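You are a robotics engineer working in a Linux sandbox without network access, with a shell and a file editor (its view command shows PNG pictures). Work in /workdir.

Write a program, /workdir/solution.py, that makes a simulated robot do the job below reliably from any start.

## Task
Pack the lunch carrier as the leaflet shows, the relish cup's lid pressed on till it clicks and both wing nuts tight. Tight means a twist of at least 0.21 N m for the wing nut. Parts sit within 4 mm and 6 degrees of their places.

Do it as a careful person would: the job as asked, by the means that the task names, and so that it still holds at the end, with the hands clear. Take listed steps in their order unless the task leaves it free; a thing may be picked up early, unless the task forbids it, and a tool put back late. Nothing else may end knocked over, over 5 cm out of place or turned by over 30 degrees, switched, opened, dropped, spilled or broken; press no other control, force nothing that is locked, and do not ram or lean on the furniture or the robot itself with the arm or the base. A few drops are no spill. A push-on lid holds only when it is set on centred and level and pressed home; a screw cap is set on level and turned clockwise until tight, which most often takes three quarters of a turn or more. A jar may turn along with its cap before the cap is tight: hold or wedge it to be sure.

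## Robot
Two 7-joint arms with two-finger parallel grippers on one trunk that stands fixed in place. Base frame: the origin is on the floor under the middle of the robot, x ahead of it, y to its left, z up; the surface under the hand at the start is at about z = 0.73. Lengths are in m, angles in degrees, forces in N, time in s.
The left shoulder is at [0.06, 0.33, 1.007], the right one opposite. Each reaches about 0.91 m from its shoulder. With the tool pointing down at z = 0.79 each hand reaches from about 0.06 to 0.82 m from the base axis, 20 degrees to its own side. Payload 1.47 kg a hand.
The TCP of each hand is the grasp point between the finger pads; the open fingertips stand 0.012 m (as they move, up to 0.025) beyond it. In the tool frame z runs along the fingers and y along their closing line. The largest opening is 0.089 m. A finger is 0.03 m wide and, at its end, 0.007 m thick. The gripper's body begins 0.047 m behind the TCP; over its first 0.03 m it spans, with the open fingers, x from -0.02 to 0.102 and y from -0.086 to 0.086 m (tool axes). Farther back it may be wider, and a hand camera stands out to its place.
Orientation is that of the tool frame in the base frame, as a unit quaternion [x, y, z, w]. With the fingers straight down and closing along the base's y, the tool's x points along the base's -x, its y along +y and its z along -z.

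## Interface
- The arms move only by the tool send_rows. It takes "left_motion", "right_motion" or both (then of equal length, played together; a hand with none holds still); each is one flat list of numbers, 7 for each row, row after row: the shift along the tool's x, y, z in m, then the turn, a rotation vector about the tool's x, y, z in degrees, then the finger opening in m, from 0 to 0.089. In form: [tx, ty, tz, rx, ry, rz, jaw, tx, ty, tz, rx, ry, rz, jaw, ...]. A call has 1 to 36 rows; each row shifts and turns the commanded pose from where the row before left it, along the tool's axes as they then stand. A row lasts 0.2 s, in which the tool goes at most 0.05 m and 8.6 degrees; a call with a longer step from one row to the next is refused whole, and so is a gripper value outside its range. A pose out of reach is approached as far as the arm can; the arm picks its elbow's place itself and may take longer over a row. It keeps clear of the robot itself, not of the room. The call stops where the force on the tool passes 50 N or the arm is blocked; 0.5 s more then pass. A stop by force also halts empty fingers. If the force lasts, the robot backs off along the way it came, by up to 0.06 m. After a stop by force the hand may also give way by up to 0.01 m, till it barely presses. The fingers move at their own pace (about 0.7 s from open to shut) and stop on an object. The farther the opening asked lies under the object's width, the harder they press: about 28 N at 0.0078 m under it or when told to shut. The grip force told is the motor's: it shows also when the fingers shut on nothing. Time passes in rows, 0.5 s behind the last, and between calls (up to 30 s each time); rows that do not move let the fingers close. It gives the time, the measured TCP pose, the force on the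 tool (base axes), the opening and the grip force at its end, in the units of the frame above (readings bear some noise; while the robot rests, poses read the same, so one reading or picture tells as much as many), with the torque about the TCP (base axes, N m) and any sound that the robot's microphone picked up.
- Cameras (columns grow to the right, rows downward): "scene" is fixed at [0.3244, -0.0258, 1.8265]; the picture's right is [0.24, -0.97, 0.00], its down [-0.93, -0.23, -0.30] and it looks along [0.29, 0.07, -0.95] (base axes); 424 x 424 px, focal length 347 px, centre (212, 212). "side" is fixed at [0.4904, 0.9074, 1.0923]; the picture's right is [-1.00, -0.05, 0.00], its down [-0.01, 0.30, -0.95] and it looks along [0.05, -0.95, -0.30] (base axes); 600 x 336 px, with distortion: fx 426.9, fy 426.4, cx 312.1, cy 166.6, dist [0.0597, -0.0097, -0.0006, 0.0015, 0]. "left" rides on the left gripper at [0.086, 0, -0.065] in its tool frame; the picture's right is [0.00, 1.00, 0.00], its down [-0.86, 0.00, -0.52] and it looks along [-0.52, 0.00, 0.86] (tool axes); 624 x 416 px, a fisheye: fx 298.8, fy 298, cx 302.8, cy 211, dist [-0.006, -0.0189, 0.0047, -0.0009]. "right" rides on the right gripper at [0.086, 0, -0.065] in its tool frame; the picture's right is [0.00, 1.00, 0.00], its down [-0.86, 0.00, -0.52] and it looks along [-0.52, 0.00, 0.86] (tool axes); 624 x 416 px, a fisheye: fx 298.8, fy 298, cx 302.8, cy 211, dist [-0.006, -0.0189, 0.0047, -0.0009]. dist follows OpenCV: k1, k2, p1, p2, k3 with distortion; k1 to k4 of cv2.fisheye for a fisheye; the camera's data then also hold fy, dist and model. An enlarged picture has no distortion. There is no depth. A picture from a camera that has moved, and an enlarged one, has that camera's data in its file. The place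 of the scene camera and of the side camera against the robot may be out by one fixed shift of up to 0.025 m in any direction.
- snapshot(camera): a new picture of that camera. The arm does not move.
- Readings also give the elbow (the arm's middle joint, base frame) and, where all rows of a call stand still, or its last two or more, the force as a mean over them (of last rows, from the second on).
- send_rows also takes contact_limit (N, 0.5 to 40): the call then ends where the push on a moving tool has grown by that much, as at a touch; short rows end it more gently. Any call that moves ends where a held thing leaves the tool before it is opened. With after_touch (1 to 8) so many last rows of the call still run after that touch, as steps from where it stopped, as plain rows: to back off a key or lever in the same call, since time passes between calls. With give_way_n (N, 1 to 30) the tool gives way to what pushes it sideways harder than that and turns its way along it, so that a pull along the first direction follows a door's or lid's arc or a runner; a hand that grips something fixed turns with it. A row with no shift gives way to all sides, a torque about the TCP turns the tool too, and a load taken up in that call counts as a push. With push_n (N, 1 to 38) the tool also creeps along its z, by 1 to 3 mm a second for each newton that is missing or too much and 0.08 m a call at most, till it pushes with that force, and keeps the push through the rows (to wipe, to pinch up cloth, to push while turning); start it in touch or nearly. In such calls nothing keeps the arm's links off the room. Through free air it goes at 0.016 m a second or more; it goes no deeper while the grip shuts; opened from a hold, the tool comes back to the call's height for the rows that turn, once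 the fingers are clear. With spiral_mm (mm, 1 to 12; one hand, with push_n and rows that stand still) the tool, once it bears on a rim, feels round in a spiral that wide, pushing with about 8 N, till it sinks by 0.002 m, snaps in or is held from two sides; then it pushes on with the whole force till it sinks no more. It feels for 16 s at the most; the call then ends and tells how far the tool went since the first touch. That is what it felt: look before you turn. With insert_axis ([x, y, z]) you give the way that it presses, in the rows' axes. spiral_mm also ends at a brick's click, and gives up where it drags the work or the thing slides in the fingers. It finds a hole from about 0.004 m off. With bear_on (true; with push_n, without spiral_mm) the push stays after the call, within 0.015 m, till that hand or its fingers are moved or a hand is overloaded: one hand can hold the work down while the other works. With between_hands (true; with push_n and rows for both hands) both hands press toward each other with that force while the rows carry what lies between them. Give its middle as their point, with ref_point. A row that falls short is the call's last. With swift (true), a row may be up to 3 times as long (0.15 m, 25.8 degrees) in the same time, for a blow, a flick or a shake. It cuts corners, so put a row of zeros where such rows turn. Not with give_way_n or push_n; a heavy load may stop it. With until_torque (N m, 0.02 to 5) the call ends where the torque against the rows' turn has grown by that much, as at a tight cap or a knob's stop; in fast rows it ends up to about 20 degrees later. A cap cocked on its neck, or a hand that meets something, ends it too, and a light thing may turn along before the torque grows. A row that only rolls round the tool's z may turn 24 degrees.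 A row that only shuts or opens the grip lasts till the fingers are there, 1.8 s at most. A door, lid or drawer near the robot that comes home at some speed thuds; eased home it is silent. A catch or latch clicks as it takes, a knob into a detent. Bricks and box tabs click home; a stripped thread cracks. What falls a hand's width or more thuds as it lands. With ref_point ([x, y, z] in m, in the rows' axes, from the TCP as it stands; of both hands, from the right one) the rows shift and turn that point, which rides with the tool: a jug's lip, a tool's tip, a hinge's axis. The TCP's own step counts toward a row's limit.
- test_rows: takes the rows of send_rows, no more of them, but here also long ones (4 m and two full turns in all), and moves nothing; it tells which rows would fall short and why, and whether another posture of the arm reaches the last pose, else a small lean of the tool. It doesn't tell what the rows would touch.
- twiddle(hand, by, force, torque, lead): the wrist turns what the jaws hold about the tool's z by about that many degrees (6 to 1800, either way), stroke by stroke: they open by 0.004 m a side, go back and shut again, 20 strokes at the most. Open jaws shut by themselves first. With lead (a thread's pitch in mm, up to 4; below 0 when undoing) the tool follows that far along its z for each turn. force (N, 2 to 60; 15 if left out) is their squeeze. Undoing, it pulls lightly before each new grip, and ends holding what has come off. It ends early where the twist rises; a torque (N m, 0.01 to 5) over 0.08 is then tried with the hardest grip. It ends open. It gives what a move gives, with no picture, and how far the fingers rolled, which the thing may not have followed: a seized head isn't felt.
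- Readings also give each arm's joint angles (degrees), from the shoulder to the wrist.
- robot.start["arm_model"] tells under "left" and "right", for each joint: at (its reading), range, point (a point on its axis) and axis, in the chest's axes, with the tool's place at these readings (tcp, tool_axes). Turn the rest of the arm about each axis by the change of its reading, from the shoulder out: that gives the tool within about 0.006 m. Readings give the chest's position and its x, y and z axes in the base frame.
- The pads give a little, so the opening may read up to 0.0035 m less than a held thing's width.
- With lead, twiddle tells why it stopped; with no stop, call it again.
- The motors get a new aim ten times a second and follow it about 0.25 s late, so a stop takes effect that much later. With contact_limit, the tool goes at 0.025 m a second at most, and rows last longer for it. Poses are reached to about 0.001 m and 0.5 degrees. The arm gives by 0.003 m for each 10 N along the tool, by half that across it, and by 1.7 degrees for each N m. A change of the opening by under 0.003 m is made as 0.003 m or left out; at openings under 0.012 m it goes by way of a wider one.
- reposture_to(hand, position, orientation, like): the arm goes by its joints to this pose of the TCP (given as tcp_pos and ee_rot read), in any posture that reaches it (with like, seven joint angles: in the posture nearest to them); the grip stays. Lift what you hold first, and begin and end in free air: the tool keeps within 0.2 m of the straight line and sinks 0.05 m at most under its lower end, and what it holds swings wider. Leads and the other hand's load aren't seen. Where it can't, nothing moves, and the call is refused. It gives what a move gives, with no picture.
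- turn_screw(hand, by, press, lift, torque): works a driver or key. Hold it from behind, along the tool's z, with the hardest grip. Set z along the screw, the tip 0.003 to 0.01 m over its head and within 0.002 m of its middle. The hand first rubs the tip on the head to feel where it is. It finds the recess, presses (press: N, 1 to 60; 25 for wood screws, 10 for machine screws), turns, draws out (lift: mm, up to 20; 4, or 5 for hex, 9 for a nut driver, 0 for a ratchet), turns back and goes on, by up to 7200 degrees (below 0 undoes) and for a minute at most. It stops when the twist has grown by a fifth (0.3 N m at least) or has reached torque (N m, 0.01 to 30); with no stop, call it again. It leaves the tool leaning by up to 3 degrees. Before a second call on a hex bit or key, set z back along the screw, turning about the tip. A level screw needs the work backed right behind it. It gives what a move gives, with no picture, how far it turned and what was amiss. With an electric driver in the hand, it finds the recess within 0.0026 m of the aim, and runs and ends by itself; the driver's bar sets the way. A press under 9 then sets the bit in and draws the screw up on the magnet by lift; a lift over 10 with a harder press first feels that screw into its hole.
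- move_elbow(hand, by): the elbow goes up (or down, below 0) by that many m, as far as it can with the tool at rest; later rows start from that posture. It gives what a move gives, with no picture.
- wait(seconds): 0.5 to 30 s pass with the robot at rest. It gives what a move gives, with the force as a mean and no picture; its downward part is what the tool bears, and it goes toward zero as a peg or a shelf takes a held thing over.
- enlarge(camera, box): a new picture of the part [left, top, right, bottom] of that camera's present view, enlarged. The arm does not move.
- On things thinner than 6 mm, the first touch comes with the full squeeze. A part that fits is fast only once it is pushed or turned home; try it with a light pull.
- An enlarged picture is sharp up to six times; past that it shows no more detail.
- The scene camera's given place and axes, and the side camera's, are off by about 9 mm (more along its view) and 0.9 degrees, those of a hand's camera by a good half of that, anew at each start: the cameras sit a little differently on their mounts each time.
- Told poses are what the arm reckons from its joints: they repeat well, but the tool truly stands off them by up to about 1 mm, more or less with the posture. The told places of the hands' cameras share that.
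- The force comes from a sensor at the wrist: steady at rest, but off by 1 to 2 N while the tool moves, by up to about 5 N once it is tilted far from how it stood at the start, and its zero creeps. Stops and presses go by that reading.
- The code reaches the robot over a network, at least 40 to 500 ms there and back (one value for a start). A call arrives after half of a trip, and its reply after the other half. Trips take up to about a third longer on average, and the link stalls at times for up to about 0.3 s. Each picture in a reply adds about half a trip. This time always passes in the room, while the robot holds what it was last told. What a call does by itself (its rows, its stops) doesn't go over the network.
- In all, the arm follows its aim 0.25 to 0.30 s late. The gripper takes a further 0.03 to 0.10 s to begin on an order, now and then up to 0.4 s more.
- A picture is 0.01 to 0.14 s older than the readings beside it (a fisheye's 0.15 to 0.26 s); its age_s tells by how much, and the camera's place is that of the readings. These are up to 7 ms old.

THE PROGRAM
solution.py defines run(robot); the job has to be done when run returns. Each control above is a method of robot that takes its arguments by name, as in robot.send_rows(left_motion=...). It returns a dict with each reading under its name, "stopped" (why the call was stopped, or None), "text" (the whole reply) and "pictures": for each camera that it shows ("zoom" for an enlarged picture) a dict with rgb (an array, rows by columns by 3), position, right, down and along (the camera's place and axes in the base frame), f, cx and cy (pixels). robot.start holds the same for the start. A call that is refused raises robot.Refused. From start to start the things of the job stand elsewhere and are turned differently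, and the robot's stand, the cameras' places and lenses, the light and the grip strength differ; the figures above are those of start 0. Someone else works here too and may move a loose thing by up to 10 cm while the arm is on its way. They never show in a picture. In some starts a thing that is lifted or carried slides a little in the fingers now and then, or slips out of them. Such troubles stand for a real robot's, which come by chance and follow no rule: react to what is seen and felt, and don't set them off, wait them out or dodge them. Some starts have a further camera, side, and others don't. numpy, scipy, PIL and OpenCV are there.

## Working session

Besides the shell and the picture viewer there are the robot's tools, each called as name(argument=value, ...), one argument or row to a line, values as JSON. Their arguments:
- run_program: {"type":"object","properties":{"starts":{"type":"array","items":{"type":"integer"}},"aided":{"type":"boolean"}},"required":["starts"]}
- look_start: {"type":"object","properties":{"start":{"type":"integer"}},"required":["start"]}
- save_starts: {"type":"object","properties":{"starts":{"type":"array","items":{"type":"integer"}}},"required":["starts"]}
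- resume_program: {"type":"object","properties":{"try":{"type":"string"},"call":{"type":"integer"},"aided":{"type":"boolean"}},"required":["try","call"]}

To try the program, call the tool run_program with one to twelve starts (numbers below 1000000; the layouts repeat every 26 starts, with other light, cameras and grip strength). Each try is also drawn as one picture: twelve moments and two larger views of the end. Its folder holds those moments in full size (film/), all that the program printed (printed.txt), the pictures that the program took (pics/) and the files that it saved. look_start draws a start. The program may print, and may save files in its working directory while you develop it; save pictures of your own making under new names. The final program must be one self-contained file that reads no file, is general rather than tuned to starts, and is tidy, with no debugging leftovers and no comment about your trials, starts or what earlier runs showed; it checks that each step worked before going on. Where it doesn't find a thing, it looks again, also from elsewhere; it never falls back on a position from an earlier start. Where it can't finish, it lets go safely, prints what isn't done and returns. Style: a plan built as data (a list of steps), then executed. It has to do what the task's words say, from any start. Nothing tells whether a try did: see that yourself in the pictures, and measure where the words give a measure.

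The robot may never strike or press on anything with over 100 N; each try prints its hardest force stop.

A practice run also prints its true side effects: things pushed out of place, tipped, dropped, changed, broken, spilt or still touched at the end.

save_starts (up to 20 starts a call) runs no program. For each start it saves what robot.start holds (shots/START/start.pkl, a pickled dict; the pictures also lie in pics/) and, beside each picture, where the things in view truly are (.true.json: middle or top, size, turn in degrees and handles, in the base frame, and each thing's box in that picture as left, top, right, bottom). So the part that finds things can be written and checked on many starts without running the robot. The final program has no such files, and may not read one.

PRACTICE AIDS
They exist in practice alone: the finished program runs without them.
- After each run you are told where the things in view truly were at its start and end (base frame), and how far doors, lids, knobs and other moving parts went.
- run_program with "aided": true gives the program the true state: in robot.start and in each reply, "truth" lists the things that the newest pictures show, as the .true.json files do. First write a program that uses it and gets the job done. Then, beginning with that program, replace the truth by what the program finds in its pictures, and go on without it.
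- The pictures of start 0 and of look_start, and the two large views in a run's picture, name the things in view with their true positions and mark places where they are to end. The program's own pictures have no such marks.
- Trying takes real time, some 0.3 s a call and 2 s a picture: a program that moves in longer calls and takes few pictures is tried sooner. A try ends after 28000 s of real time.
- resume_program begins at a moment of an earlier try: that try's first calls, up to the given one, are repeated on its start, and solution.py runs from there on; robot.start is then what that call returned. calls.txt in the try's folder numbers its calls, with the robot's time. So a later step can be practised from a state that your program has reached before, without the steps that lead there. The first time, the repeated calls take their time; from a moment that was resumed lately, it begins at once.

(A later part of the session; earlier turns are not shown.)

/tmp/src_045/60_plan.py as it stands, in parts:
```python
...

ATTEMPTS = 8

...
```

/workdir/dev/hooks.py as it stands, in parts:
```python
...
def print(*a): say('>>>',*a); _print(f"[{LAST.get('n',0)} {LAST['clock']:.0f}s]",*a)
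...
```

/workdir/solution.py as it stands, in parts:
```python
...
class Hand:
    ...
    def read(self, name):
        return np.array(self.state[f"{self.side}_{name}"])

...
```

View /tmp/m.png

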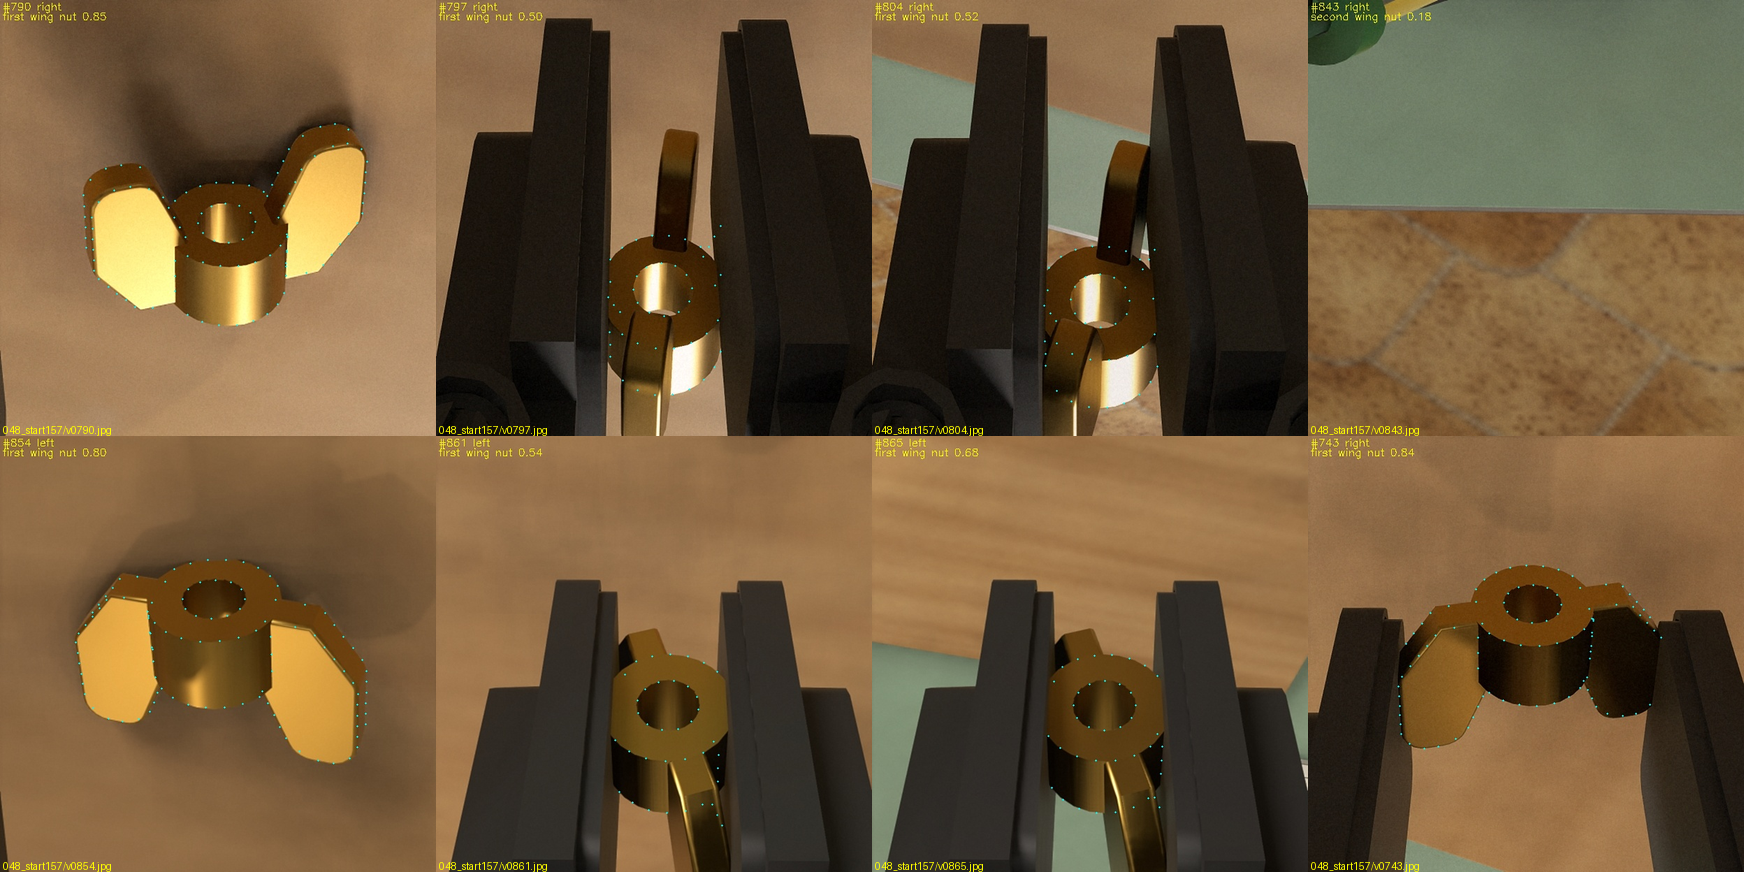

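```bash
cd /workdir; cat src/45_grips.py; grep -n -i "nut" src/25_parts.py; cat src/20_gripper.py
```

```text
# ---------------------------------------------------------------- ways to hold the parts

@dataclass(eq=False)
class Grip:
    """The tool's pose in a part's axes, the openings to come with and to hold by, and how unwelcome it is.
    sink is how far the fingers may go on down, to touch what the part lies on.
    A roomy grip comes so wide open that it needs no closer look at the part."""

    at: np.ndarray
    opening: float
    shut: float
    cost: float
    sink: float
    roomy: bool = False


def tool_at(tip, yaw, lean=0, roll=0):
    """Fingers down at tip (mm), closing along y turned by yaw. A lean above 0 tips them so that the camera rises;
    a roll lifts one finger."""
    return level(np.array(tip) * MM, yaw) @ DOWN @ turn(Y, lean) @ turn(X, roll)


def grip(tool, width, spare, squeeze, cost=0.0, depth=0.0, sink=0.0):
    """A grip with the fingertips depth beyond the pose tool, on something of that width (all in mm)."""
    at = tool @ pose((0, 0, depth * MM - fingertip(width * MM)))
    return Grip(at, (width + 2 * spare) * MM, max(0, width - squeeze) * MM, cost, sink * MM)


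def wall_grips(at):
    """Grips on a pan's wall, about midway between its lugs."""
    return [grip(tool_at(rot(Z, side + off) @ (54, 0, 29), side + off + flip, lean), 4, 9, 10,
                 abs(off) / 30 + abs(lean) / 20)
            for side, off, flip, lean in grid((90, 270), (0, -15, 15, -30, 30), (-90, 90), (0, -8, 8))]


def round_grips(height, width, spare, squeeze):
    """Grips across an upright round part, with the fingertips at that height."""
    return lambda at: [grip(tool_at(rot(Z, yaw) @ (aside, 0, height + 0.27 * abs(lean)), yaw, lean),
                            width, spare, squeeze, abs(lean) / 20 + abs(aside) / 8)
                       for yaw, lean, aside in grid(range(0, 360, 20), (0, -8, 8, -16, 16), (0, -10, 10))]


def wood_grips(at):
    """Grips across the wooden bar of an upright handle."""
    return [grip(tool_at((0, 0, 72), yaw, lean, roll), 14.8, 10, 10, (abs(lean) + abs(roll)) / 20, depth=20)
            for yaw, lean, roll in grid((0, 180), (0, -10, 10, -20, 20), (0, -10, 10, -20, 20))]


def from_above(at, tools, *sizes, **options):
    """Grips on a fallen part in those of some tool poses that point steeply down, and that leave the part's top
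    free of the gripper and its camera."""
    slants = [angle_between(at[:3, :3] @ T[:3, 2], -Z) for T in tools]
    return [grip(T, *sizes, slant / 30, **options) for T, slant in zip(tools, slants)
            if slant < 30 and T[2, 2] > 0.12 * T[2, 0] + 0.11]


def rim_grips(part, width, heights):
    """Grips across a round part that lies upside down or on its side, with the fingertips at these two heights."""
    tools = [turn(Z, spin) @ inv(rests[0]) @ tool_at((0, 0, height + 0.27 * abs(lean)), yaw, lean)
             for rests, height in zip(part.fallen, heights)
             for spin, yaw, lean in grid(range(0, 360, 12), (90, 270), span(24, 8))]
    return lambda at: from_above(at, tools, width, 4, 3)


def ring_grips(at):
    """Grips on the wall of the foot ring of a pan lid that lies upside down."""
    return [grip(turn(X, 180) @ tool_at(rot(Z, around) @ (47.5, 0, 0.27 * abs(lean) - 5.8), around + flip, lean),
                 6.5, 4, 10, abs(lean) / 4)
            for around, flip, lean in grid(range(0, 360, 10), (-90, 90), (0, -6, 6))]


def hoop_grips(at):
    """Grips across the hoop of a handle that lies on its side."""
    tools = [tool_at((0, 0, 56), yaw, lean) for yaw, lean in grid((90, 270), span(120, 7.5))]
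    return from_above(at, tools, 66, 9, 10, depth=3, sink=5)


def face_grips(at):
    """Grips on the flat of an upright nut's wings."""
    return [grip(tool_at((0, 0, 10.5), yaw), 3.8, 6, 4) for yaw in (0, 180)]


def fingertip_presses(height):
    """The shut fingers standing on the middle of a part of that height."""
    return lambda at: [grip(tool_at((0, 0, height), yaw), 0, 0, 0) for yaw in range(0, 360, 20)]


def leaning_presses():
    """Tool poses in which the shut fingers lean in from the side and touch the pan lid beside its knob."""
    tips = np.vstack([solid.skin() for solid in finger_solids(0) if solid.high[2] > 0.01])
    poses = [turn(Z, around) @ pose(0.04 * X) @ turn(Z, aside) @ turn(Y, lean) @ grip(tool_at(0 * Z, spin), 0, 0, 0).at
             for around, aside, lean, spin in grid(range(0, 360, 15), span(50, 25), (55, 68), (0, 90, 180, 270))]
    return [shifted(T, (8 * MM - carry(T, tips)[:, 2].min()) * Z) for T in poses]


def pinches(at, base, width, faces, widest_lean, least_bite, slant):
    """Grips on a nut, however it lies, about as at the tool pose base and at most slant degrees from straight down.
    The pads reach over a point of each of the faces; by least_bite even if the fingers stay on a board's edge
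    beside the nut (all in mm)."""
    up, grips = at[2, :3], []
    floor = (NUTS[0].skin @ up).min()
    step = (BOARD_Z - TABLE_Z) / MM if at[2, 3] + floor < (BOARD_Z + TABLE_Z) / 2 else 0
    corners = np.vstack([grid((-15.8, 15.8), np.multiply(SIDES, width / 2 + out), [back])
                         for out, back in ((7, 0), (12, -0.9))]) * MM
    for flip, lean, roll, aside in grid((0, 180), span(widest_lean, 7.5), span(18, 6), (-8, 0, 8)):
        tool = base @ turn(Z, flip) @ turn(Y, lean) @ turn(X, roll) @ pose(aside * MM * X)
        steep = -tool[:3, 2] @ up
        if steep > np.cos(np.radians(slant)):
            room = ((carry(tool, corners) @ up).min() - floor) / MM - 1
            depth = min(7, room / steep)
            lift = max(0, step - room + depth * steep)
            under_pads = [carry(inv(tool), face * MM) / MM for face in faces]
            bite = depth - max(points[np.abs(points[:, 0]) < 15, 2].min(initial=99) for points in under_pads)
            if bite > 0.5 and bite - lift > least_bite:
                cost = max(0, 4 - bite + lift) + (roll / 18) ** 2 + max(6 - 6 * steep, 34 - 40 * steep)
                tool = shifted(tool, lift * MM * up)
                grips.append(grip(tool, width, 5, width, cost + abs(aside) / 80, depth, sink=5 + lift))
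    return grips


ACROSS_WINGS = tool_at((0, 0, 12), 90), 32, [grid([16 * side], (-1.9, 1.9), (10, 14)) for side in SIDES]


def wing_grips(least_bite):
    """Grips across a nut's wing tips that leave its foot free."""
    return lambda at: pinches(at, *ACROSS_WINGS, 112.5, least_bite, 33)


def scooping_grips(at):
    """Grips that close from wide open, just over the boards, round a nut and whatever lies against it."""
    middle = np.r_[carry(at, 9 * MM * Z)[:2], BOARD_Z + 2 * MM] / MM
    return [replace(grip(inv(at) @ tool_at(middle, yaw), 14, 35, 14, cost=25), roomy=True) for yaw in range(0, 360, 30)]


def moving_grips(at):
    """Grips that will do to move a nut: across its wing tips, on its flats, or from its foot to its wing tops.
    As a last resort the fingers close round its hub from any side, and the nut settles between them."""
    foot = np.vstack([arc(0, 6, 12)[:, :3] / MM, grid((-10, 10), (-1.9, 1.9), [0])])
    tops, flats, hub = grid((-12, 12), (-1.9, 1.9), [18.7]), grid((-12, 12), [0], (8, 14)), grid([0], [0], [6])
    ways = ACROSS_WINGS, (tool_at((0, 0, 12), 0), 14, [flats]), (pose(9.35 * MM * Z, rot(X, 90)), 18.7, [foot, tops])
    sides = [inv(at) @ level(carry(at, 9 * MM * Z), yaw) @ DOWN for yaw in range(0, 180, 20)]
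    return ([g for way in ways for g in pinches(at, *way, 180, -np.inf, 50)]
            + [replace(g, cost=g.cost + 12) for T in sides for g in pinches(at, T, 34, [hub], 45, -np.inf, 50)]
            + scooping_grips(at))


CUP_GRIPS, CUP_LID_GRIPS, KNOB_GRIPS = round_grips(8, 46, 4, 3), round_grips(2, 53, 4, 3), round_grips(11, 24.8, 8, 10)
FALLEN_GRIPS = {CUP: rim_grips(CUP, 46, (6, 16)), CUP_LID: rim_grips(CUP_LID, 53, (2.5, 19)),
                PAN_LID: ring_grips, HANDLE: hoop_grips}
161:class Nut(Shape):
183:NUTS = [Nut("first wing nut"), Nut("second wing nut")]


# ---------------------------------------------------------------- the gripper

WIDE_OPEN = 0.089
CAMERA_MOUNT = pose((0.0864, 0, -0.0644), rot(Y, -31.15) @ rot(Z, 90))


def fingertip(opening):
    """How far the fingertips stand beyond the TCP; the linkage draws them back as it opens."""
    return np.sqrt(0.055 ** 2 - (opening / 2 - 0.0089) ** 2) - 0.0305


def finger_solids(opening, margin=0.0):
    inner, tip, m = opening / 2 / MM, fingertip(opening) / MM, margin
    return [Box((-wide - m, wide + m), (side * (inner + near - m), side * (inner + far + m)), (back, tip - short + m))
            for side in (-1, 1)
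            for wide, near, far, back, short in ((15.8, 0, 7, tip - 40, 0), (8, 0, 14, tip - 40, 10),
                                                 (17, 0, 23, -50, 37), (12, 0, 44, -85, 52))]


BODY_SOLIDS = [Box((-24, 24), (-53, 53), (-75, -46)), Box((-31, 31), (-53, 53), (-115, -75)),
               Box((-42, 42), (-53, 53), (-200, -115)), Box((-59, -30), (-20, 20), (-125, -76))]
CAMERA_SOLIDS = [Box((70, 112), (-20, 20), (-100, -52)), Box((30, 80), (-12, 12), (-135, -80))]


def finger_outline(opening):
    """The edges of the fingers that the hand's own camera sees against the background."""
    tip, parts = fingertip(opening) / MM - 0.2, []
    for side in (-1, 1):
        def at(x, out, back):
            return x, side * (opening / 2 / MM + out), tip - back

        parts += [line(at(-14.6, 0.05, 3), at(-14.6, 0.05, 33), 16), line(at(15.8, 3, 1), at(15.8, 5.2, 1), 4),
                  line(at(15.8, 7.06, 3), at(15.8, 7.06, 10), 6), line(at(-11, 0.05, 0), at(11, 0.05, 0), 10),
                  line(at(7.6, 14.1, 16), at(7.6, 14.1, 35), 12), line(at(7.6, 11.5, 9.87), at(7.6, 13.5, 9.87), 4)]
    return np.vstack(parts)
```

```bash
cd /workdir; grep -h -E "== .* wing nut|hold vs plan|not in the fingers|closed " runs/0[34]*/trace.txt | grep -E -A3 "wing nut .* t(8|9|1[01])[0-9]\.[0-9]$" | grep -v "^--" | head -150
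```

```text
[408 730s] == first wing nut right grip [ 5.8 17.7 20. ] y-90.0 t90.0 at [ 685.9 -171.   747.3] y-129.6 t90.1
[413 742s] == first wing nut right grip [ 5.8 17.7 20. ] y-90.0 t90.0 at [ 684.9 -171.6  745.8] y-129.6 t90.1
[425 761s] hold vs plan [ 0.2  0.1 -0.2  0.3 -0.3  0.2] q0.77 jaw 31.7 19.7
[440 796s] hold vs plan [ 0.2  0.1 -0.3  0.  -0.5 -0.9] q0.81 jaw 31.7 19.4
[653 1170s] == second wing nut right grip [-4.4 21.5 17.2] y90.0 t82.7 at [ 661.2 -229.9  745.1] y60.4 t92.7
[658 1183s] == second wing nut right grip [-4.3 20.2 20. ] y-90.0 t90.0 at [ 660.4 -231.1  745.6] y59.8 t90.4
[669 1202s] hold vs plan [-0.1 -0.  -1.  -0.8 -0.2 -0.5] q0.78 jaw 32.0 22.5
[683 1229s] hold vs plan [-0.1 -0.  -0.9 -0.6  0.1 -0.4] q0.80 jaw 32.0 21.9
[47 105s] hold vs plan [-0.1  1.  -0.8  0.5 -0.  -0.2] q0.87 jaw 5.5 27.3
[413 809s] == first wing nut right grip [ 5.8 17.7 20. ] y-90.0 t90.0 at [ 653.9 -366.4  744. ] y-6.2 t89.8
[418 824s] == first wing nut right grip [ 5.7 17.4 20. ] y-90.0 t90.0 at [ 652.6 -366.   743.6] y-6.2 t89.9
[428 842s] hold vs plan [ 0.3  0.1 -1.   0.2 -0.7 -0.6] q0.83 jaw 31.6 17.1
[444 882s] hold vs plan [ 0.5  0.7 -0.9 -0.1 -0.8  3.5] q0.84 jaw 30.7 15.5
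[645 1266s] == second wing nut right grip [12.8 16.5  9.2] y144.3 t89.5 at [ 791.2 -305.2  748.1] y-172.2 t90.6
[645 1266s] == second wing nut right grip [12.8 16.5  9.2] y144.3 t89.5 at [ 791.2 -305.2  748.1] y-172.2 t90.6
[650 1279s] == second wing nut right grip [13.2 15.7  9.4] y142.4 t89.9 at [ 791.7 -304.7  744.5] y-171.9 t90.1
[660 1295s] hold vs plan [-1.5 -2.9  0.5 -0.2  1.5  0.2] q0.86 jaw 18.8 21.7
[688 1356s] == second wing nut right grip [ 0.  20.5 22.8] y90.0 t97.5 at [592.  168.7 746. ] y-60.3 t90.5
[692 1368s] == second wing nut left grip [ 0.  21.9 17.2] y-90.0 t82.5 at [588.5 169.7 741.8] y-60.6 t90.7
[707 1404s] hold vs plan [ 0.1  1.3 -0.8 -0.1 -0.2 11. ] q0.74 jaw 31.9 22.2
[721 1440s] hold vs plan [ 0.1  1.4 -0.9 -0.2 -0.5 10.3] q0.80 jaw 31.9 21.6
[46 87s] hold vs plan [ 0.2 -1.  -1.3 -0.6 -0.1  0.1] q0.85 jaw 5.7 24.3
[431 697s] == first wing nut right grip [ 4. 19. 20.] y-90.0 t90.0 at [ 696.7 -407.   743.3] y-39.4 t90.3
[436 710s] == first wing nut right grip [ 4.2 19.9 20. ] y-90.0 t90.0 at [ 696.1 -405.9  744.3] y-39.8 t90.1
[447 726s] hold vs plan [ 0.1 -0.3 -0.3 -0.3 -0.3  0.5] q0.86 jaw 32.0 24.4
[464 763s] hold vs plan [ 0.1 -0.3 -0.3 -0.2 -0.5  0.1] q0.84 jaw 32.0 24.3
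[670 1096s] == second wing nut right grip [-6.1 19.7 17.5] y90.0 t82.9 at [ 775.  -396.8  745.7] y94.7 t89.7
[675 1108s] == second wing nut right grip [-4.5 22.1 17.2] y90.0 t82.7 at [ 775.  -396.9  744.6] y95.3 t90.3
[685 1122s] hold vs plan [-0.3  0.2 -0.2 -0.7  1.5 -0.9] q0.87 jaw 32.0 24.5
[700 1149s] hold vs plan [-0.3  0.3 -0.1 -0.6  0.9 -0.4] q0.85 jaw 32.0 24.2
[47 84s] hold vs plan [ 0.1 -0.9 -0.3 -0.4 -0.1 -0.7] q0.89 jaw 5.6 27.1
[776 1177s] == first wing nut right grip [ 4.5 22.1 17.2] y-90.0 t82.7 at [ 785.  -394.7  746.4] y42.1 t89.2
[780 1191s] == first wing nut right grip [ 4.5 22.  17.2] y-90.0 t82.7 at [ 783.2 -395.1  745.5] y41.7 t90.0
[791 1207s] hold vs plan [ 0.2  0.1 -0.   0.4 -0.6 -0.1] q0.82 jaw 32.0 27.4
[806 1243s] hold vs plan [ 0.2 -0.   0.1  0.5 -1.   0. ] q0.83 jaw 32.0 27.3
[989 1518s] == second wing nut right grip [ 4.2 19.6 20. ] y-90.0 t90.0 at [ 694.9 -461.6  744.4] y-96.1 t90.8
[993 1528s] == second wing nut right grip [ 5.7 17.7 20. ] y-90.0 t90.0 at [ 694.9 -462.4  745.8] y-96.7 t90.3
[1004 1542s] hold vs plan [ 0.2 -0.   0.9  0.4 -0.8 -0.5] q0.84 jaw 31.2 27.1
[1019 1576s] hold vs plan [0.2 0.  0.9 0.5 0.2 0.2] q0.75 jaw 31.2 27.3
[48 86s] hold vs plan [ 0.3 -0.5 -1.4 -0.  -0.3  0.3] q0.87 jaw 5.5 26.8
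[519 782s] == first wing nut right grip [ 6.  19.3 17.5] y-90.0 t82.9 at [ 656.7 -214.8  746.6] y-41.0 t91.3
[524 792s] == first wing nut right grip [ 5.8 17.8 20. ] y-90.0 t90.0 at [ 654.6 -214.3  744.3] y-40.8 t90.5
[536 807s] hold vs plan [-0.1 -0.  -1.3 -0.6  0.1 -2.2] q0.84 jaw 31.5 18.0
[553 840s] hold vs plan [ 0.3  0.8 -1.3 -1.  -0.1  1.6] q0.80 jaw 31.2 16.7
[752 1132s] == second wing nut right grip [-4.2  0.1 33.2] y90.0 t154.6 at [ 763.4 -364.1  736.3] y90.0 t0.8
[438 646s] == first wing nut right grip [ 4.1 19.2 20. ] y-90.0 t90.0 at [ 748.7 -388.9  744. ] y-7.3 t90.0
[443 659s] == first wing nut right grip [ 4.3 20.5 20. ] y-90.0 t90.0 at [ 746.3 -388.   744.7] y-6.8 t90.3
[455 676s] hold vs plan [ 0.4  1.1 -0.3  0.2 -0.5  0.6] q0.86 jaw 31.9 17.6
[473 713s] hold vs plan [ 0.8  2.6 -0.6 -0.2 -0.2  6.2] q0.80 jaw 31.6 14.8
[640 970s] == second wing nut right grip [-2.2 21.  20. ] y-90.0 t90.0 at [ 685.6 -317.7  748.6] y66.1 t89.3
[644 984s] == second wing nut right grip [-2.4 22.8 20. ] y-90.0 t90.0 at [ 683.6 -318.2  745.1] y65.3 t90.0
[655 999s] hold vs plan [-0.1  0.6 -0.5 -0.3  0.1  1.7] q0.83 jaw 31.9 21.4
[670 1029s] hold vs plan [-0.1  0.3 -0.3 -0.2 -0.1  1.4] q0.77 jaw 31.9 21.3
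[49 105s] hold vs plan [-0.  -0.6 -1.1 -0.1 -0.4 -0.3] q0.88 jaw 5.5 26.7
[470 857s] == first wing nut right grip [-2.4 23.  20. ] y-90.0 t90.0 at [ 794.  -353.2  745.7] y-166.5 t90.2
[474 870s] == first wing nut right grip [-2.4 23.  20. ] y-90.0 t90.0 at [ 793.  -354.2  745. ] y-166.6 t90.3
[485 888s] hold vs plan [-0.6  0.3  0.8 -0.9  2.6  3.9] q0.80 jaw 32.5 22.5
[499 922s] hold vs plan [-0.5  0.2  0.9 -0.9  2.6  4.1] q0.78 jaw 32.5 22.2
[675 1240s] == second wing nut right grip [ 5.7 17.4 20. ] y-90.0 t90.0 at [ 679.5 -298.8  744.1] y-6.2 t89.1
[679 1253s] == second wing nut right grip [ 5.7 17.6 20. ] y-90.0 t90.0 at [ 678.  -298.6  744.4] y-6.3 t90.1
[690 1272s] hold vs plan [ 0.   0.3 -0.2  0.  -0.  -0.2] q0.84 jaw 31.2 16.9
[705 1308s] hold vs plan [ 0.   0.3 -0.2  0.2  0.1  0.3] q0.81 jaw 31.2 16.8
[47 93s] hold vs plan [ 0.  -0.9 -1.  -0.4 -0.  -1. ] q0.84 jaw 5.8 27.3
[410 720s] == first wing nut right grip [ 4.3 20.1 20. ] y-90.0 t90.0 at [ 763.  -419.3  744.8] y6.9 t89.2
[414 734s] == first wing nut right grip [ 4.3 20.1 20. ] y-90.0 t90.0 at [ 761.  -419.4  743.7] y6.8 t90.1
[425 752s] hold vs plan [ 0.2 -0.1  0.5  0.2 -0.4 -0.1] q0.83 jaw 32.0 22.3
[440 791s] hold vs plan [ 0.2 -0.2  0.5  0.1 -0.4  0. ] q0.81 jaw 32.0 22.2
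[626 1114s] == second wing nut right grip [ 0.  8. 29.] y-90.0 t180.0 at [ 707.4 -465.1  736.8] y89.9 t0.4
[430 724s] == first wing nut right grip [ 5.7 17.7 20. ] y-90.0 t90.0 at [ 654.7 -391.5  742.8] y0.9 t89.9
[435 742s] == first wing nut right grip [ 4.3 20.1 20. ] y-90.0 t90.0 at [ 653.7 -391.4  744.1] y0.8 t90.1
[446 763s] hold vs plan [ 0.3  0.1 -0.7  0.1 -0.9  0.4] q0.84 jaw 31.9 27.3
[463 802s] hold vs plan [ 0.3  0.3 -0.8  0.1 -0.9  0.5] q0.83 jaw 31.9 27.8
[629 1092s] == second wing nut right grip [ 0.  8. 29.] y-90.0 t180.0 at [ 706.2 -415.   736.1] y90.4 t0.5
[425 626s] == first wing nut right grip [-4.6 22.4  6.9] y90.0 t97.3 at [ 793.9 -434.1  746.9] y-97.0 t90.5
[430 638s] == first wing nut right grip [-6.2 19.1 14.5] y90.0 t97.1 at [ 793.8 -435.2  743.8] y-98.2 t89.7
[441 653s] hold vs plan [-0.4  0.1 -0.1  0.1  0.6 -0.6] q0.85 jaw 31.9 19.3
[457 686s] hold vs plan [-0.2 -0.2  0.1  0.3  0.4 -0.4] q0.80 jaw 31.9 18.9
[618 931s] == second wing nut right grip [ 5.7 17.4 20. ] y-90.0 t90.0 at [ 672.4 -428.5  745.6] y37.7 t89.4
[623 943s] == second wing nut right grip [ 5.7 17.6 20. ] y-90.0 t90.0 at [ 671.9 -429.3  744.1] y37.6 t90.4
[635 959s] hold vs plan [-0.1 -0.3  0.4 -0.4 -0.4 -0.1] q0.89 jaw 31.6 16.3
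[652 988s] hold vs plan [-0.1 -0.5  0.2 -0.1 -0.3 -0. ] q0.82 jaw 31.2 16.7
[48 87s] hold vs plan [ 0.2  1.  -0.9  0.5 -0.3 -0.6] q0.85 jaw 5.6 27.2
[428 683s] == first wing nut right grip [-3.8 18.1 20. ] y-90.0 t90.0 at [ 670.4 -329.1  742.7] y114.3 t90.0
[433 694s] == first wing nut right grip [-5.8 17.9 20. ] y-90.0 t90.0 at [ 670.1 -328.8  744.2] y115.4 t90.8
[444 711s] hold vs plan [ 0.2 -0.8 -1.  -0.6  0.3  0.8] q0.82 jaw 31.6 21.2
[458 735s] hold vs plan [-0.1 -0.2 -0.2 -0.4  0.1  0.5] q0.78 jaw 31.3 21.5
[598 976s] == second wing nut right grip [ 0.  22.3 20. ] y-90.0 t90.0 at [ 774.8 -277.7  740.4] y28.0 t87.1
[604 995s] == second wing nut right grip [ 2.4 22.7 20. ] y-90.0 t90.0 at [ 773.6 -277.9  742.2] y28.3 t90.5
[615 1012s] hold vs plan [ 0.1  0.3 -2.   0.7 -0.1 -0.4] q0.80 jaw 31.9 27.0
[631 1046s] hold vs plan [ 0.2  0.4 -2.1  0.5 -0.1 -0.1] q0.75 jaw 31.9 27.5
[254 440s] hold vs plan [-0.1  0.5 -1.9 -0.2  0.   0.8] q0.84 jaw 45.2 19.0
[517 775s] == first wing nut right grip [-6.4 19.4 14.6] y90.0 t97.1 at [ 794.3 -434.6  746.2] y-97.1 t90.5
[522 785s] == first wing nut right grip [-6.3 19.1 14.5] y90.0 t97.1 at [ 793.9 -435.2  743.8] y-97.9 t90.0
[530 797s] closed r [ 778.5 -433.   765.4] y-10.1 t172.8 lag [-0.1 -0.2 -0.9] F [-0.3  0.3  1.5] M [-0.03  0.03  0.  ] jaw 31.9 19.5
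[533 799s] hold vs plan [-0.2  0.  -1.2  0.1 -0.3  1.1] q0.86 jaw 31.9 19.3
[550 834s] hold vs plan [-0.1 -0.1 -1.1  0.3 -0.4  0.7] q0.81 jaw 31.9 19.5
[469 764s] == first wing nut right grip [ 4.5 21.9 17.2] y90.0 t82.7 at [ 753.7 -429.5  746.4] y81.6 t89.5
[474 777s] == first wing nut right grip [ 4.5 21.9 17.2] y90.0 t82.7 at [ 752.9 -430.7  744.6] y81.3 t89.9
[482 790s] closed r [ 767.  -436.3  767. ] y-11.7 t170.5 lag [ 0.1  0.3 -0.5] F [-1.3 -0.4  2. ] M [ 0.03 -0.08  0.  ] jaw 32.1 22.2
[486 795s] hold vs plan [ 0.1 -0.2  1.9 -0.5 -0.9 -1.9] q0.79 jaw 32.1 21.8
[505 830s] hold vs plan [ 0.1 -0.2  1.9 -0.7 -0.9 -2.5] q0.84 jaw 32.1 21.5
[693 1145s] == second wing nut right grip [ 5.9 19.2 17.5] y-90.0 t82.9 at [ 776.4 -379.1  745.2] y124.0 t88.6
[697 1158s] == second wing nut right grip [ 6.2 20.5 14.8] y-90.0 t75.8 at [ 774.4 -379.7  744.4] y123.8 t89.9
[704 1170s] closed r [ 787.  -372.4  765.9] y-150.9 t165.7 lag [-0.6 -0.1 -0.6] F [-0.6 -0.3  2.1] M [ 0.06 -0.02  0.03] jaw 32.1 16.5
[707 1173s] hold vs plan [ 0.3 -0.   0.6 -0.1 -1.3 -0.2] q0.80 jaw 32.1 16.3
[724 1216s] hold vs plan [ 0.4  0.1  0.4 -0.5 -1.5 -0. ] q0.76 jaw 32.1 16.8
[425 789s] == first wing nut right grip [-2.1 20.3 20. ] y-90.0 t90.0 at [ 743.9 -248.4  739.4] y-179.0 t88.7
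[430 803s] == first wing nut right grip [-4.3 20.2 20. ] y-90.0 t90.0 at [ 741.5 -250.   744.8] y-179.5 t90.1
[437 817s] closed r [ 740.3 -230.2  765.4] y-89.3 t174.3 lag [ 0.2  0.6 -0.5] F [-0.6  0.4  2.1] M [-0.1  -0.01 -0.01] jaw 32.0 27.6
[440 820s] hold vs plan [ 0.  -0.1  0.4  0.2 -0.1  0.8] q0.80 jaw 32.0 28.0
[457 857s] hold vs plan [-0.2  0.8  0.5  0.1  0.  -2.7] q0.83 jaw 31.7 26.3
[630 1169s] == second wing nut right grip [-2.  19.2 20. ] y-90.0 t90.0 at [ 724.1 -279.2  737.5] y-177.2 t90.7
[635 1183s] == second wing nut right grip [-4.2 20.  20. ] y-90.0 t90.0 at [ 722.3 -280.1  744.2] y-177.1 t90.1
[643 1199s] closed r [ 719.4 -259.5  765.5] y-87.3 t174.0 lag [ 0.1 -0.  -0.5] F [0.6 0.4 1.7] M [-0.06  0.05  0.  ] jaw 32.0 27.6
[646 1202s] hold vs plan [-0.1 -0.6  0.   0.9  0.9  2. ] q0.76 jaw 32.0 27.7
[663 1246s] hold vs plan [-0.3  0.4 -0.5  0.   0.2 -2.3] q0.80 jaw 31.7 27.2
[540 907s] == first wing nut right grip [-4.6 22.4 17.1] y90.0 t82.7 at [ 775.2 -396.6  746. ] y94.6 t89.5
[545 920s] == first wing nut right grip [-4.5 22.1 17.2] y90.0 t82.7 at [ 775.  -396.8  744.5] y95.3 t90.1
[552 934s] closed r [ 790.4 -394.7  766.5] y7.0 t171.2 lag [ 0.7  0.  -0.3] F [-1.2  1.1  1.9] M [-0.11 -0.1   0.01] jaw 32.0 24.4
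[556 938s] hold vs plan [-0.1  0.1  1.8 -0.3  0.4 -0.2] q0.87 jaw 32.0 24.3
[572 968s] hold vs plan [-0.1  0.4  2.  -0.   0.3 -0.1] q0.87 jaw 32.0 25.0
[747 1256s] == second wing nut right grip [ 4.1 19.4 20. ] y-90.0 t90.0 at [ 697.1 -407.3  742.6] y-39.6 t90.3
[752 1269s] == second wing nut right grip [ 5.8 17.7 20. ] y-90.0 t90.0 at [ 696.2 -406.   745.1] y-39.8 t90.1
[760 1283s] closed r [ 684.3 -420.4  763.5] y50.3 t179.6 lag [ 0.  -0.9 -0.8] F [-0.2 -0.7  2.5] M [ 0.   -0.02  0.01] jaw 31.2 24.6
[763 1285s] hold vs plan [ 0.1  0.1  1.3 -0.5 -0.2  0.3] q0.83 jaw 31.2 24.4
[777 1317s] hold vs plan [ 0.2  0.2  1.2 -0.2  0.1  0.8] q0.76 jaw 31.2 24.0
[412 663s] == first wing nut right grip [ 4.6 22.6 17.1] y90.0 t82.7 at [ 783.  -387.5  746.9] y61.9 t89.1
[417 674s] == first wing nut right grip [ 6.4 21.1 14.6] y-90.0 t75.8 at [ 782.5 -389.2  743.9] y59.8 t90.2
[427 697s] closed r [ 795.1 -395.9  766.2] y147.2 t165.5 lag [-0.2  0.1 -0.5] F [0.3 0.1 1.6] M [-0.02  0.08  0.  ] jaw 32.0 17.8
[431 701s] hold vs plan [ 0.4  0.4 -0.2  0.1 -0.9 -0.9] q0.84 jaw 32.0 18.3
[445 738s] hold vs plan [ 0.5  0.4 -0.3 -0.1 -1.1 -0.7] q0.77 jaw 32.0 17.7
[618 1016s] == second wing nut right grip [ 5.8 17.8 20. ] y-90.0 t90.0 at [ 674.5 -341.6  745.7] y59.0 t90.3
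[622 1026s] == second wing nut right grip [ 5.8 17.7 20. ] y-90.0 t90.0 at [ 674.1 -342.8  744.8] y58.7 t89.9
[630 1038s] closed r [ 691.6 -352.2  763.5] y-30.2 t179.7 lag [-0.4  0.9 -0.6] F [1.1 0.6 1.8] M [0.01 0.   0.01] jaw 31.7 18.1
[633 1040s] hold vs plan [-0.1 -0.4 -1.  -0.2 -0.   0.2] q0.83 jaw 31.7 18.0
[648 1066s] hold vs plan [-0.2 -0.4 -1.  -0.1 -0.   0.4] q0.86 jaw 31.4 17.6
[429 836s] == first wing nut right grip [-6.1 19.6 17.5] y90.0 t82.9 at [ 781.8 -267.2  745.5] y89.3 t89.7
[434 849s] == first wing nut right grip [-5.9 19.1 17.5] y90.0 t82.9 at [ 781.5 -268.2  743.9] y89.8 t90.2
[442 865s] closed r [ 798.1 -270.1  763.7] y1.7 t173.4 lag [ 0.6  0.3 -0.8] F [-0.8 -0.7  1.9] M [ 0.01 -0.07  0.01] jaw 31.6 19.2
[445 868s] hold vs plan [-0.  -0.4  0.6 -0.6  0.4  0.2] q0.85 jaw 31.6 19.6
[460 901s] hold vs plan [ 0.1 -0.5  0.5 -0.6  0.3 -0.5] q0.84 jaw 31.6 19.5
[633 1245s] == second wing nut right grip [-4.  19.8 17.5] y90.0 t82.7 at [ 686.8 -333.3  735.1] y132.5 t95.0
[639 1264s] == second wing nut right grip [-4.3 20.1 20. ] y-90.0 t90.0 at [ 686.  -331.6  743.4] y133.3 t90.3
[646 1280s] closed r [ 699.1 -318.2  763.9] y43.1 t174.4 lag [ 0.4  0.5 -0.5] F [-0.8 -0.6  1.6] M [ 0.09 -0.07  0.03] jaw 32.1 22.4
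[649 1284s] hold vs plan [ 0.1 -0.7 -0.1 -0.7  0.2  0.1] q0.86 jaw 32.1 21.3
[662 1314s] hold vs plan [ 0.1 -0.6  0.1 -0.5 -0.3  0.2] q0.87 jaw 32.1 21.9
[445 634s] == first wing nut right grip [-4.2 19.9 20. ] y-90.0 t90.0 at [ 739.3 -340.6  743.3] y-151.3 t90.3
[450 646s] == first wing nut right grip [-5.8 17.7 20. ] y-90.0 t90.0 at [ 737.9 -340.9  745.2] y-151.6 t90.1
[458 661s] closed r [ 727.3 -324.2  763.8] y-62.3 t179.8 lag [ 0.6  0.4 -1.3] F [ 0.4 -0.6  2.4] M [ 0.04  0.15 -0.01] jaw 31.6 17.1
[462 664s] hold vs plan [-0.3  0.6  0.4  1.8  0.6  1.1] q0.79 jaw 31.6 17.0
```

```bash
cd /workdir; sed -i 's/^ATTEMPTS = 8$/ATTEMPTS = 10/' src/60_plan.py; ./build.sh; awk 'length>120' solution.py | wc -l; python - <<'E'
import ast, builtins, symtable
src=open('solution.py').read()
import importlib.util
spec=importlib.util.spec_from_file_location('s','solution.py'); m=importlib.util.module_from_spec(spec); spec.loader.exec_module(m)
def walk(t):
    for s in t.get_symbols():
        if s.is_global() and s.is_referenced() and not hasattr(m,s.get_name()) and not hasattr(builtins,s.get_name()): print('undefined',s.get_name(),t.get_name())
    for c in t.get_children(): walk(c)
walk(symtable.symtable(src,'solution.py','exec'))
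import re
names=[n.name for n in ast.walk(ast.parse(src)) if isinstance(n,(ast.FunctionDef,ast.ClassDef))]
names+=[t.id for n in ast.parse(src).body if isinstance(n,ast.Assign) for t in ast.walk(n.targets[0]) if isinstance(t,ast.Name)]
print('unused',[n for n in names if len(re.findall(r'\b'+n+r'\b',src))<2])
E
grep -n -E "open\(|pickle|truth|print\(|import " solution.py; head -30 solution.py; diff /tmp/final_045.py solution.py; cp solution.py /tmp/final_049.py
```

```text
2109 solution.py
0
undefined solid top
undefined side top
unused ['run']
6:import contextlib
7:import functools
8:import itertools
9:import re
10:from dataclasses import dataclass, replace
12:import cv2
13:import numpy as np
14:from scipy.spatial.transform import Rotation
2098:            print(f"Could not {step.text}: {trouble}.")
2107:            print(f"Could not take the hands away: {trouble}.")
2109:    print(f"Not done: {'; '.join(undone)}." if undone else "The carrier is packed and both wing nuts are tight.")
"""Packs the lunch carrier: four pans, the closed relish cup, the pan lid, the handle and two tight wing nuts.

Parts are found by fitting their outlines to the hand cameras' pictures. PLAN, at the end, lists the steps. Each
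checks its own result; after a slip or any other trouble the table is looked over again and the step is repeated.
"""
import contextlib
import functools
import itertools
import re
from dataclasses import dataclass, replace

import cv2
import numpy as np
from scipy.spatial.transform import Rotation

MM = 0.001
X, Y, Z = np.eye(3)


# ---------------------------------------------------------------- geometry

def unit(v):
    return np.asarray(v, float) / (np.linalg.norm(v, axis=-1, keepdims=True) + 1e-12)


def rot(axis, degrees):
    return Rotation.from_rotvec(unit(axis) * degrees, degrees=True).as_matrix()


def pose(place=(0, 0, 0), axes=np.eye(3)):
796a797,806
> def leaning_fit(shape, guess, view):
>     """Fits a part that lies about as guessed, but may lean on something: (match, pose)."""
>     middle = carry(guess, shape.skin.mean(0))
>     leaning = [pose(middle, rot(rot(Z, around) @ X, lean) @ rot(Z, yaw)) @ pose(-middle) @ guess
>                for around, lean, yaw in grid(range(0, 360, 45), (8, 16, 25), span(10, 5) if shape.period else [0])]
>     shifts = grid(span(6, 1), span(6, 1), (-3, 0, 3, 6)) * shape.grain * MM
>     guesses = search(shape, leaning, shifts, view, shape.grain / 2, keep=6, points=70)
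>     return best_fit(shape, guesses, view, shape.grain * np.array([2, 1.5, 1, 0.6, 0.35, 0.2]))
> 
> 
847a858,861
> class Hindered(Trouble):
>     """Something lies in the way of the fingers."""
> 
> 
1110c1124,1125
<     sink is how far the fingers may go on down, to touch what the part lies on."""
---
>     sink is how far the fingers may go on down, to touch what the part lies on.
>     A roomy grip comes so wide open that it needs no closer look at the part."""
1116a1132
>     roomy: bool = False
1230a1247,1252
> def scooping_grips(at):
>     """Grips that close from wide open, just over the boards, round a nut and whatever lies against it."""
>     middle = np.r_[carry(at, 9 * MM * Z)[:2], BOARD_Z + 2 * MM] / MM
>     return [replace(grip(inv(at) @ tool_at(middle, yaw), 14, 35, 14, cost=25), roomy=True) for yaw in range(0, 360, 30)]
> 
> 
1239c1261,1262
<             + [replace(g, cost=g.cost + 12) for T in sides for g in pinches(at, T, 34, [hub], 45, -np.inf, 50)])
---
>             + [replace(g, cost=g.cost + 12) for T in sides for g in pinches(at, T, 34, [hub], 45, -np.inf, 50)]
>             + scooping_grips(at))
1437c1460,1465
<         return near_fit(part, guess, view, reach, 90) if fit[0] < 0.55 and part in NUTS else fit
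---
>         if fit[0] < 0.55 and part in NUTS:
>             fit = near_fit(part, guess, view, reach, 90)
>         dropped = part in self.homes and part in self.places and guess[2, 3] < BOARD_Z + 0.04
>         if fit[0] < 0.7 and dropped and (leaning := leaning_fit(part, guess, view))[0] > max(0.65, fit[0] + 0.08):
>             return leaning
>         return fit
1481c1509
<             self.places[part] = by @ self.places[part]
---
>             self.places[part] = levelled(by @ self.places[part])
1561c1589
<             tool = self.sight(hand, part, reach) @ g.at
---
>             tool = (self.places[part] if g.roomy else self.sight(hand, part, reach)) @ g.at
1566c1594
<             raise Trouble(f"the fingers met something on their way round the {part.name}")
---
>             raise Hindered(f"the fingers met something on their way round the {part.name}")
1696c1724
<         to take from the middle of a board, it goes to the nearest place where a pan stood."""
---
>         to take from the middle of a board, it goes to the nearest other place where a pan stood."""
1698c1726,1727
<         homes = sorted((self.homes[pan] for pan in PANS if pan in self.homes),
---
>         homes = sorted((home for pan, home in self.homes.items()
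>                         if pan in PANS and np.linalg.norm(home - self.homes[part]) > 0.05),
1867,1869c1896,1898
<     def move_to_board(self, nut):
<         """Moves a nut that lies awkwardly to the middle of a board. One that stands on its wings is set down
<         leaning, so that it tips onto its side, and is then looked for again."""
---
>     def move_to_board(self, nut, grips):
>         """Moves a nut to the middle of a board. One that stands on its wings is set down leaning, so that it tips
>         onto its side, and is then looked for again."""
1871c1900
<         hand = self.pick(nut, moving_grips, [self.locate(nut)], 0.04)
---
>         hand = self.pick(nut, grips, [self.locate(nut)], 0.04)
1879a1909,1916
>     def fetch_nut(self, nut, goals):
>         """Like fetch, but first moves a nut that lies awkwardly."""
>         try:
>             return self.fetch(nut, wing_grips(least_bite=1.6), goals, 0.03)
>         except OutOfReach:
>             self.move_to_board(nut, moving_grips)
>             return self.fetch(nut, wing_grips(least_bite=0.5), goals, 0.03)
> 
1889d1925
<         goals = [self.places[FRAME] @ seat for seat in seats]
1891,1894c1927,1931
<             hand, k = self.fetch(nut, wing_grips(least_bite=1.6), goals, 0.03)
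<         except OutOfReach:
<             self.move_to_board(nut)
<             hand, k = self.fetch(nut, wing_grips(least_bite=0.5), goals, 0.03)
---
>             hand, k = self.fetch_nut(nut, [self.places[FRAME] @ seat for seat in seats])
>         except Hindered:
>             if self.places[nut][2, 3] < BOARD_Z + 0.04 and sum(part is nut for part, _ in self.tried) > 1:
>                 self.move_to_board(nut, scooping_grips)
>             raise
2047c2084
< ATTEMPTS = 8
---
> ATTEMPTS = 10
```

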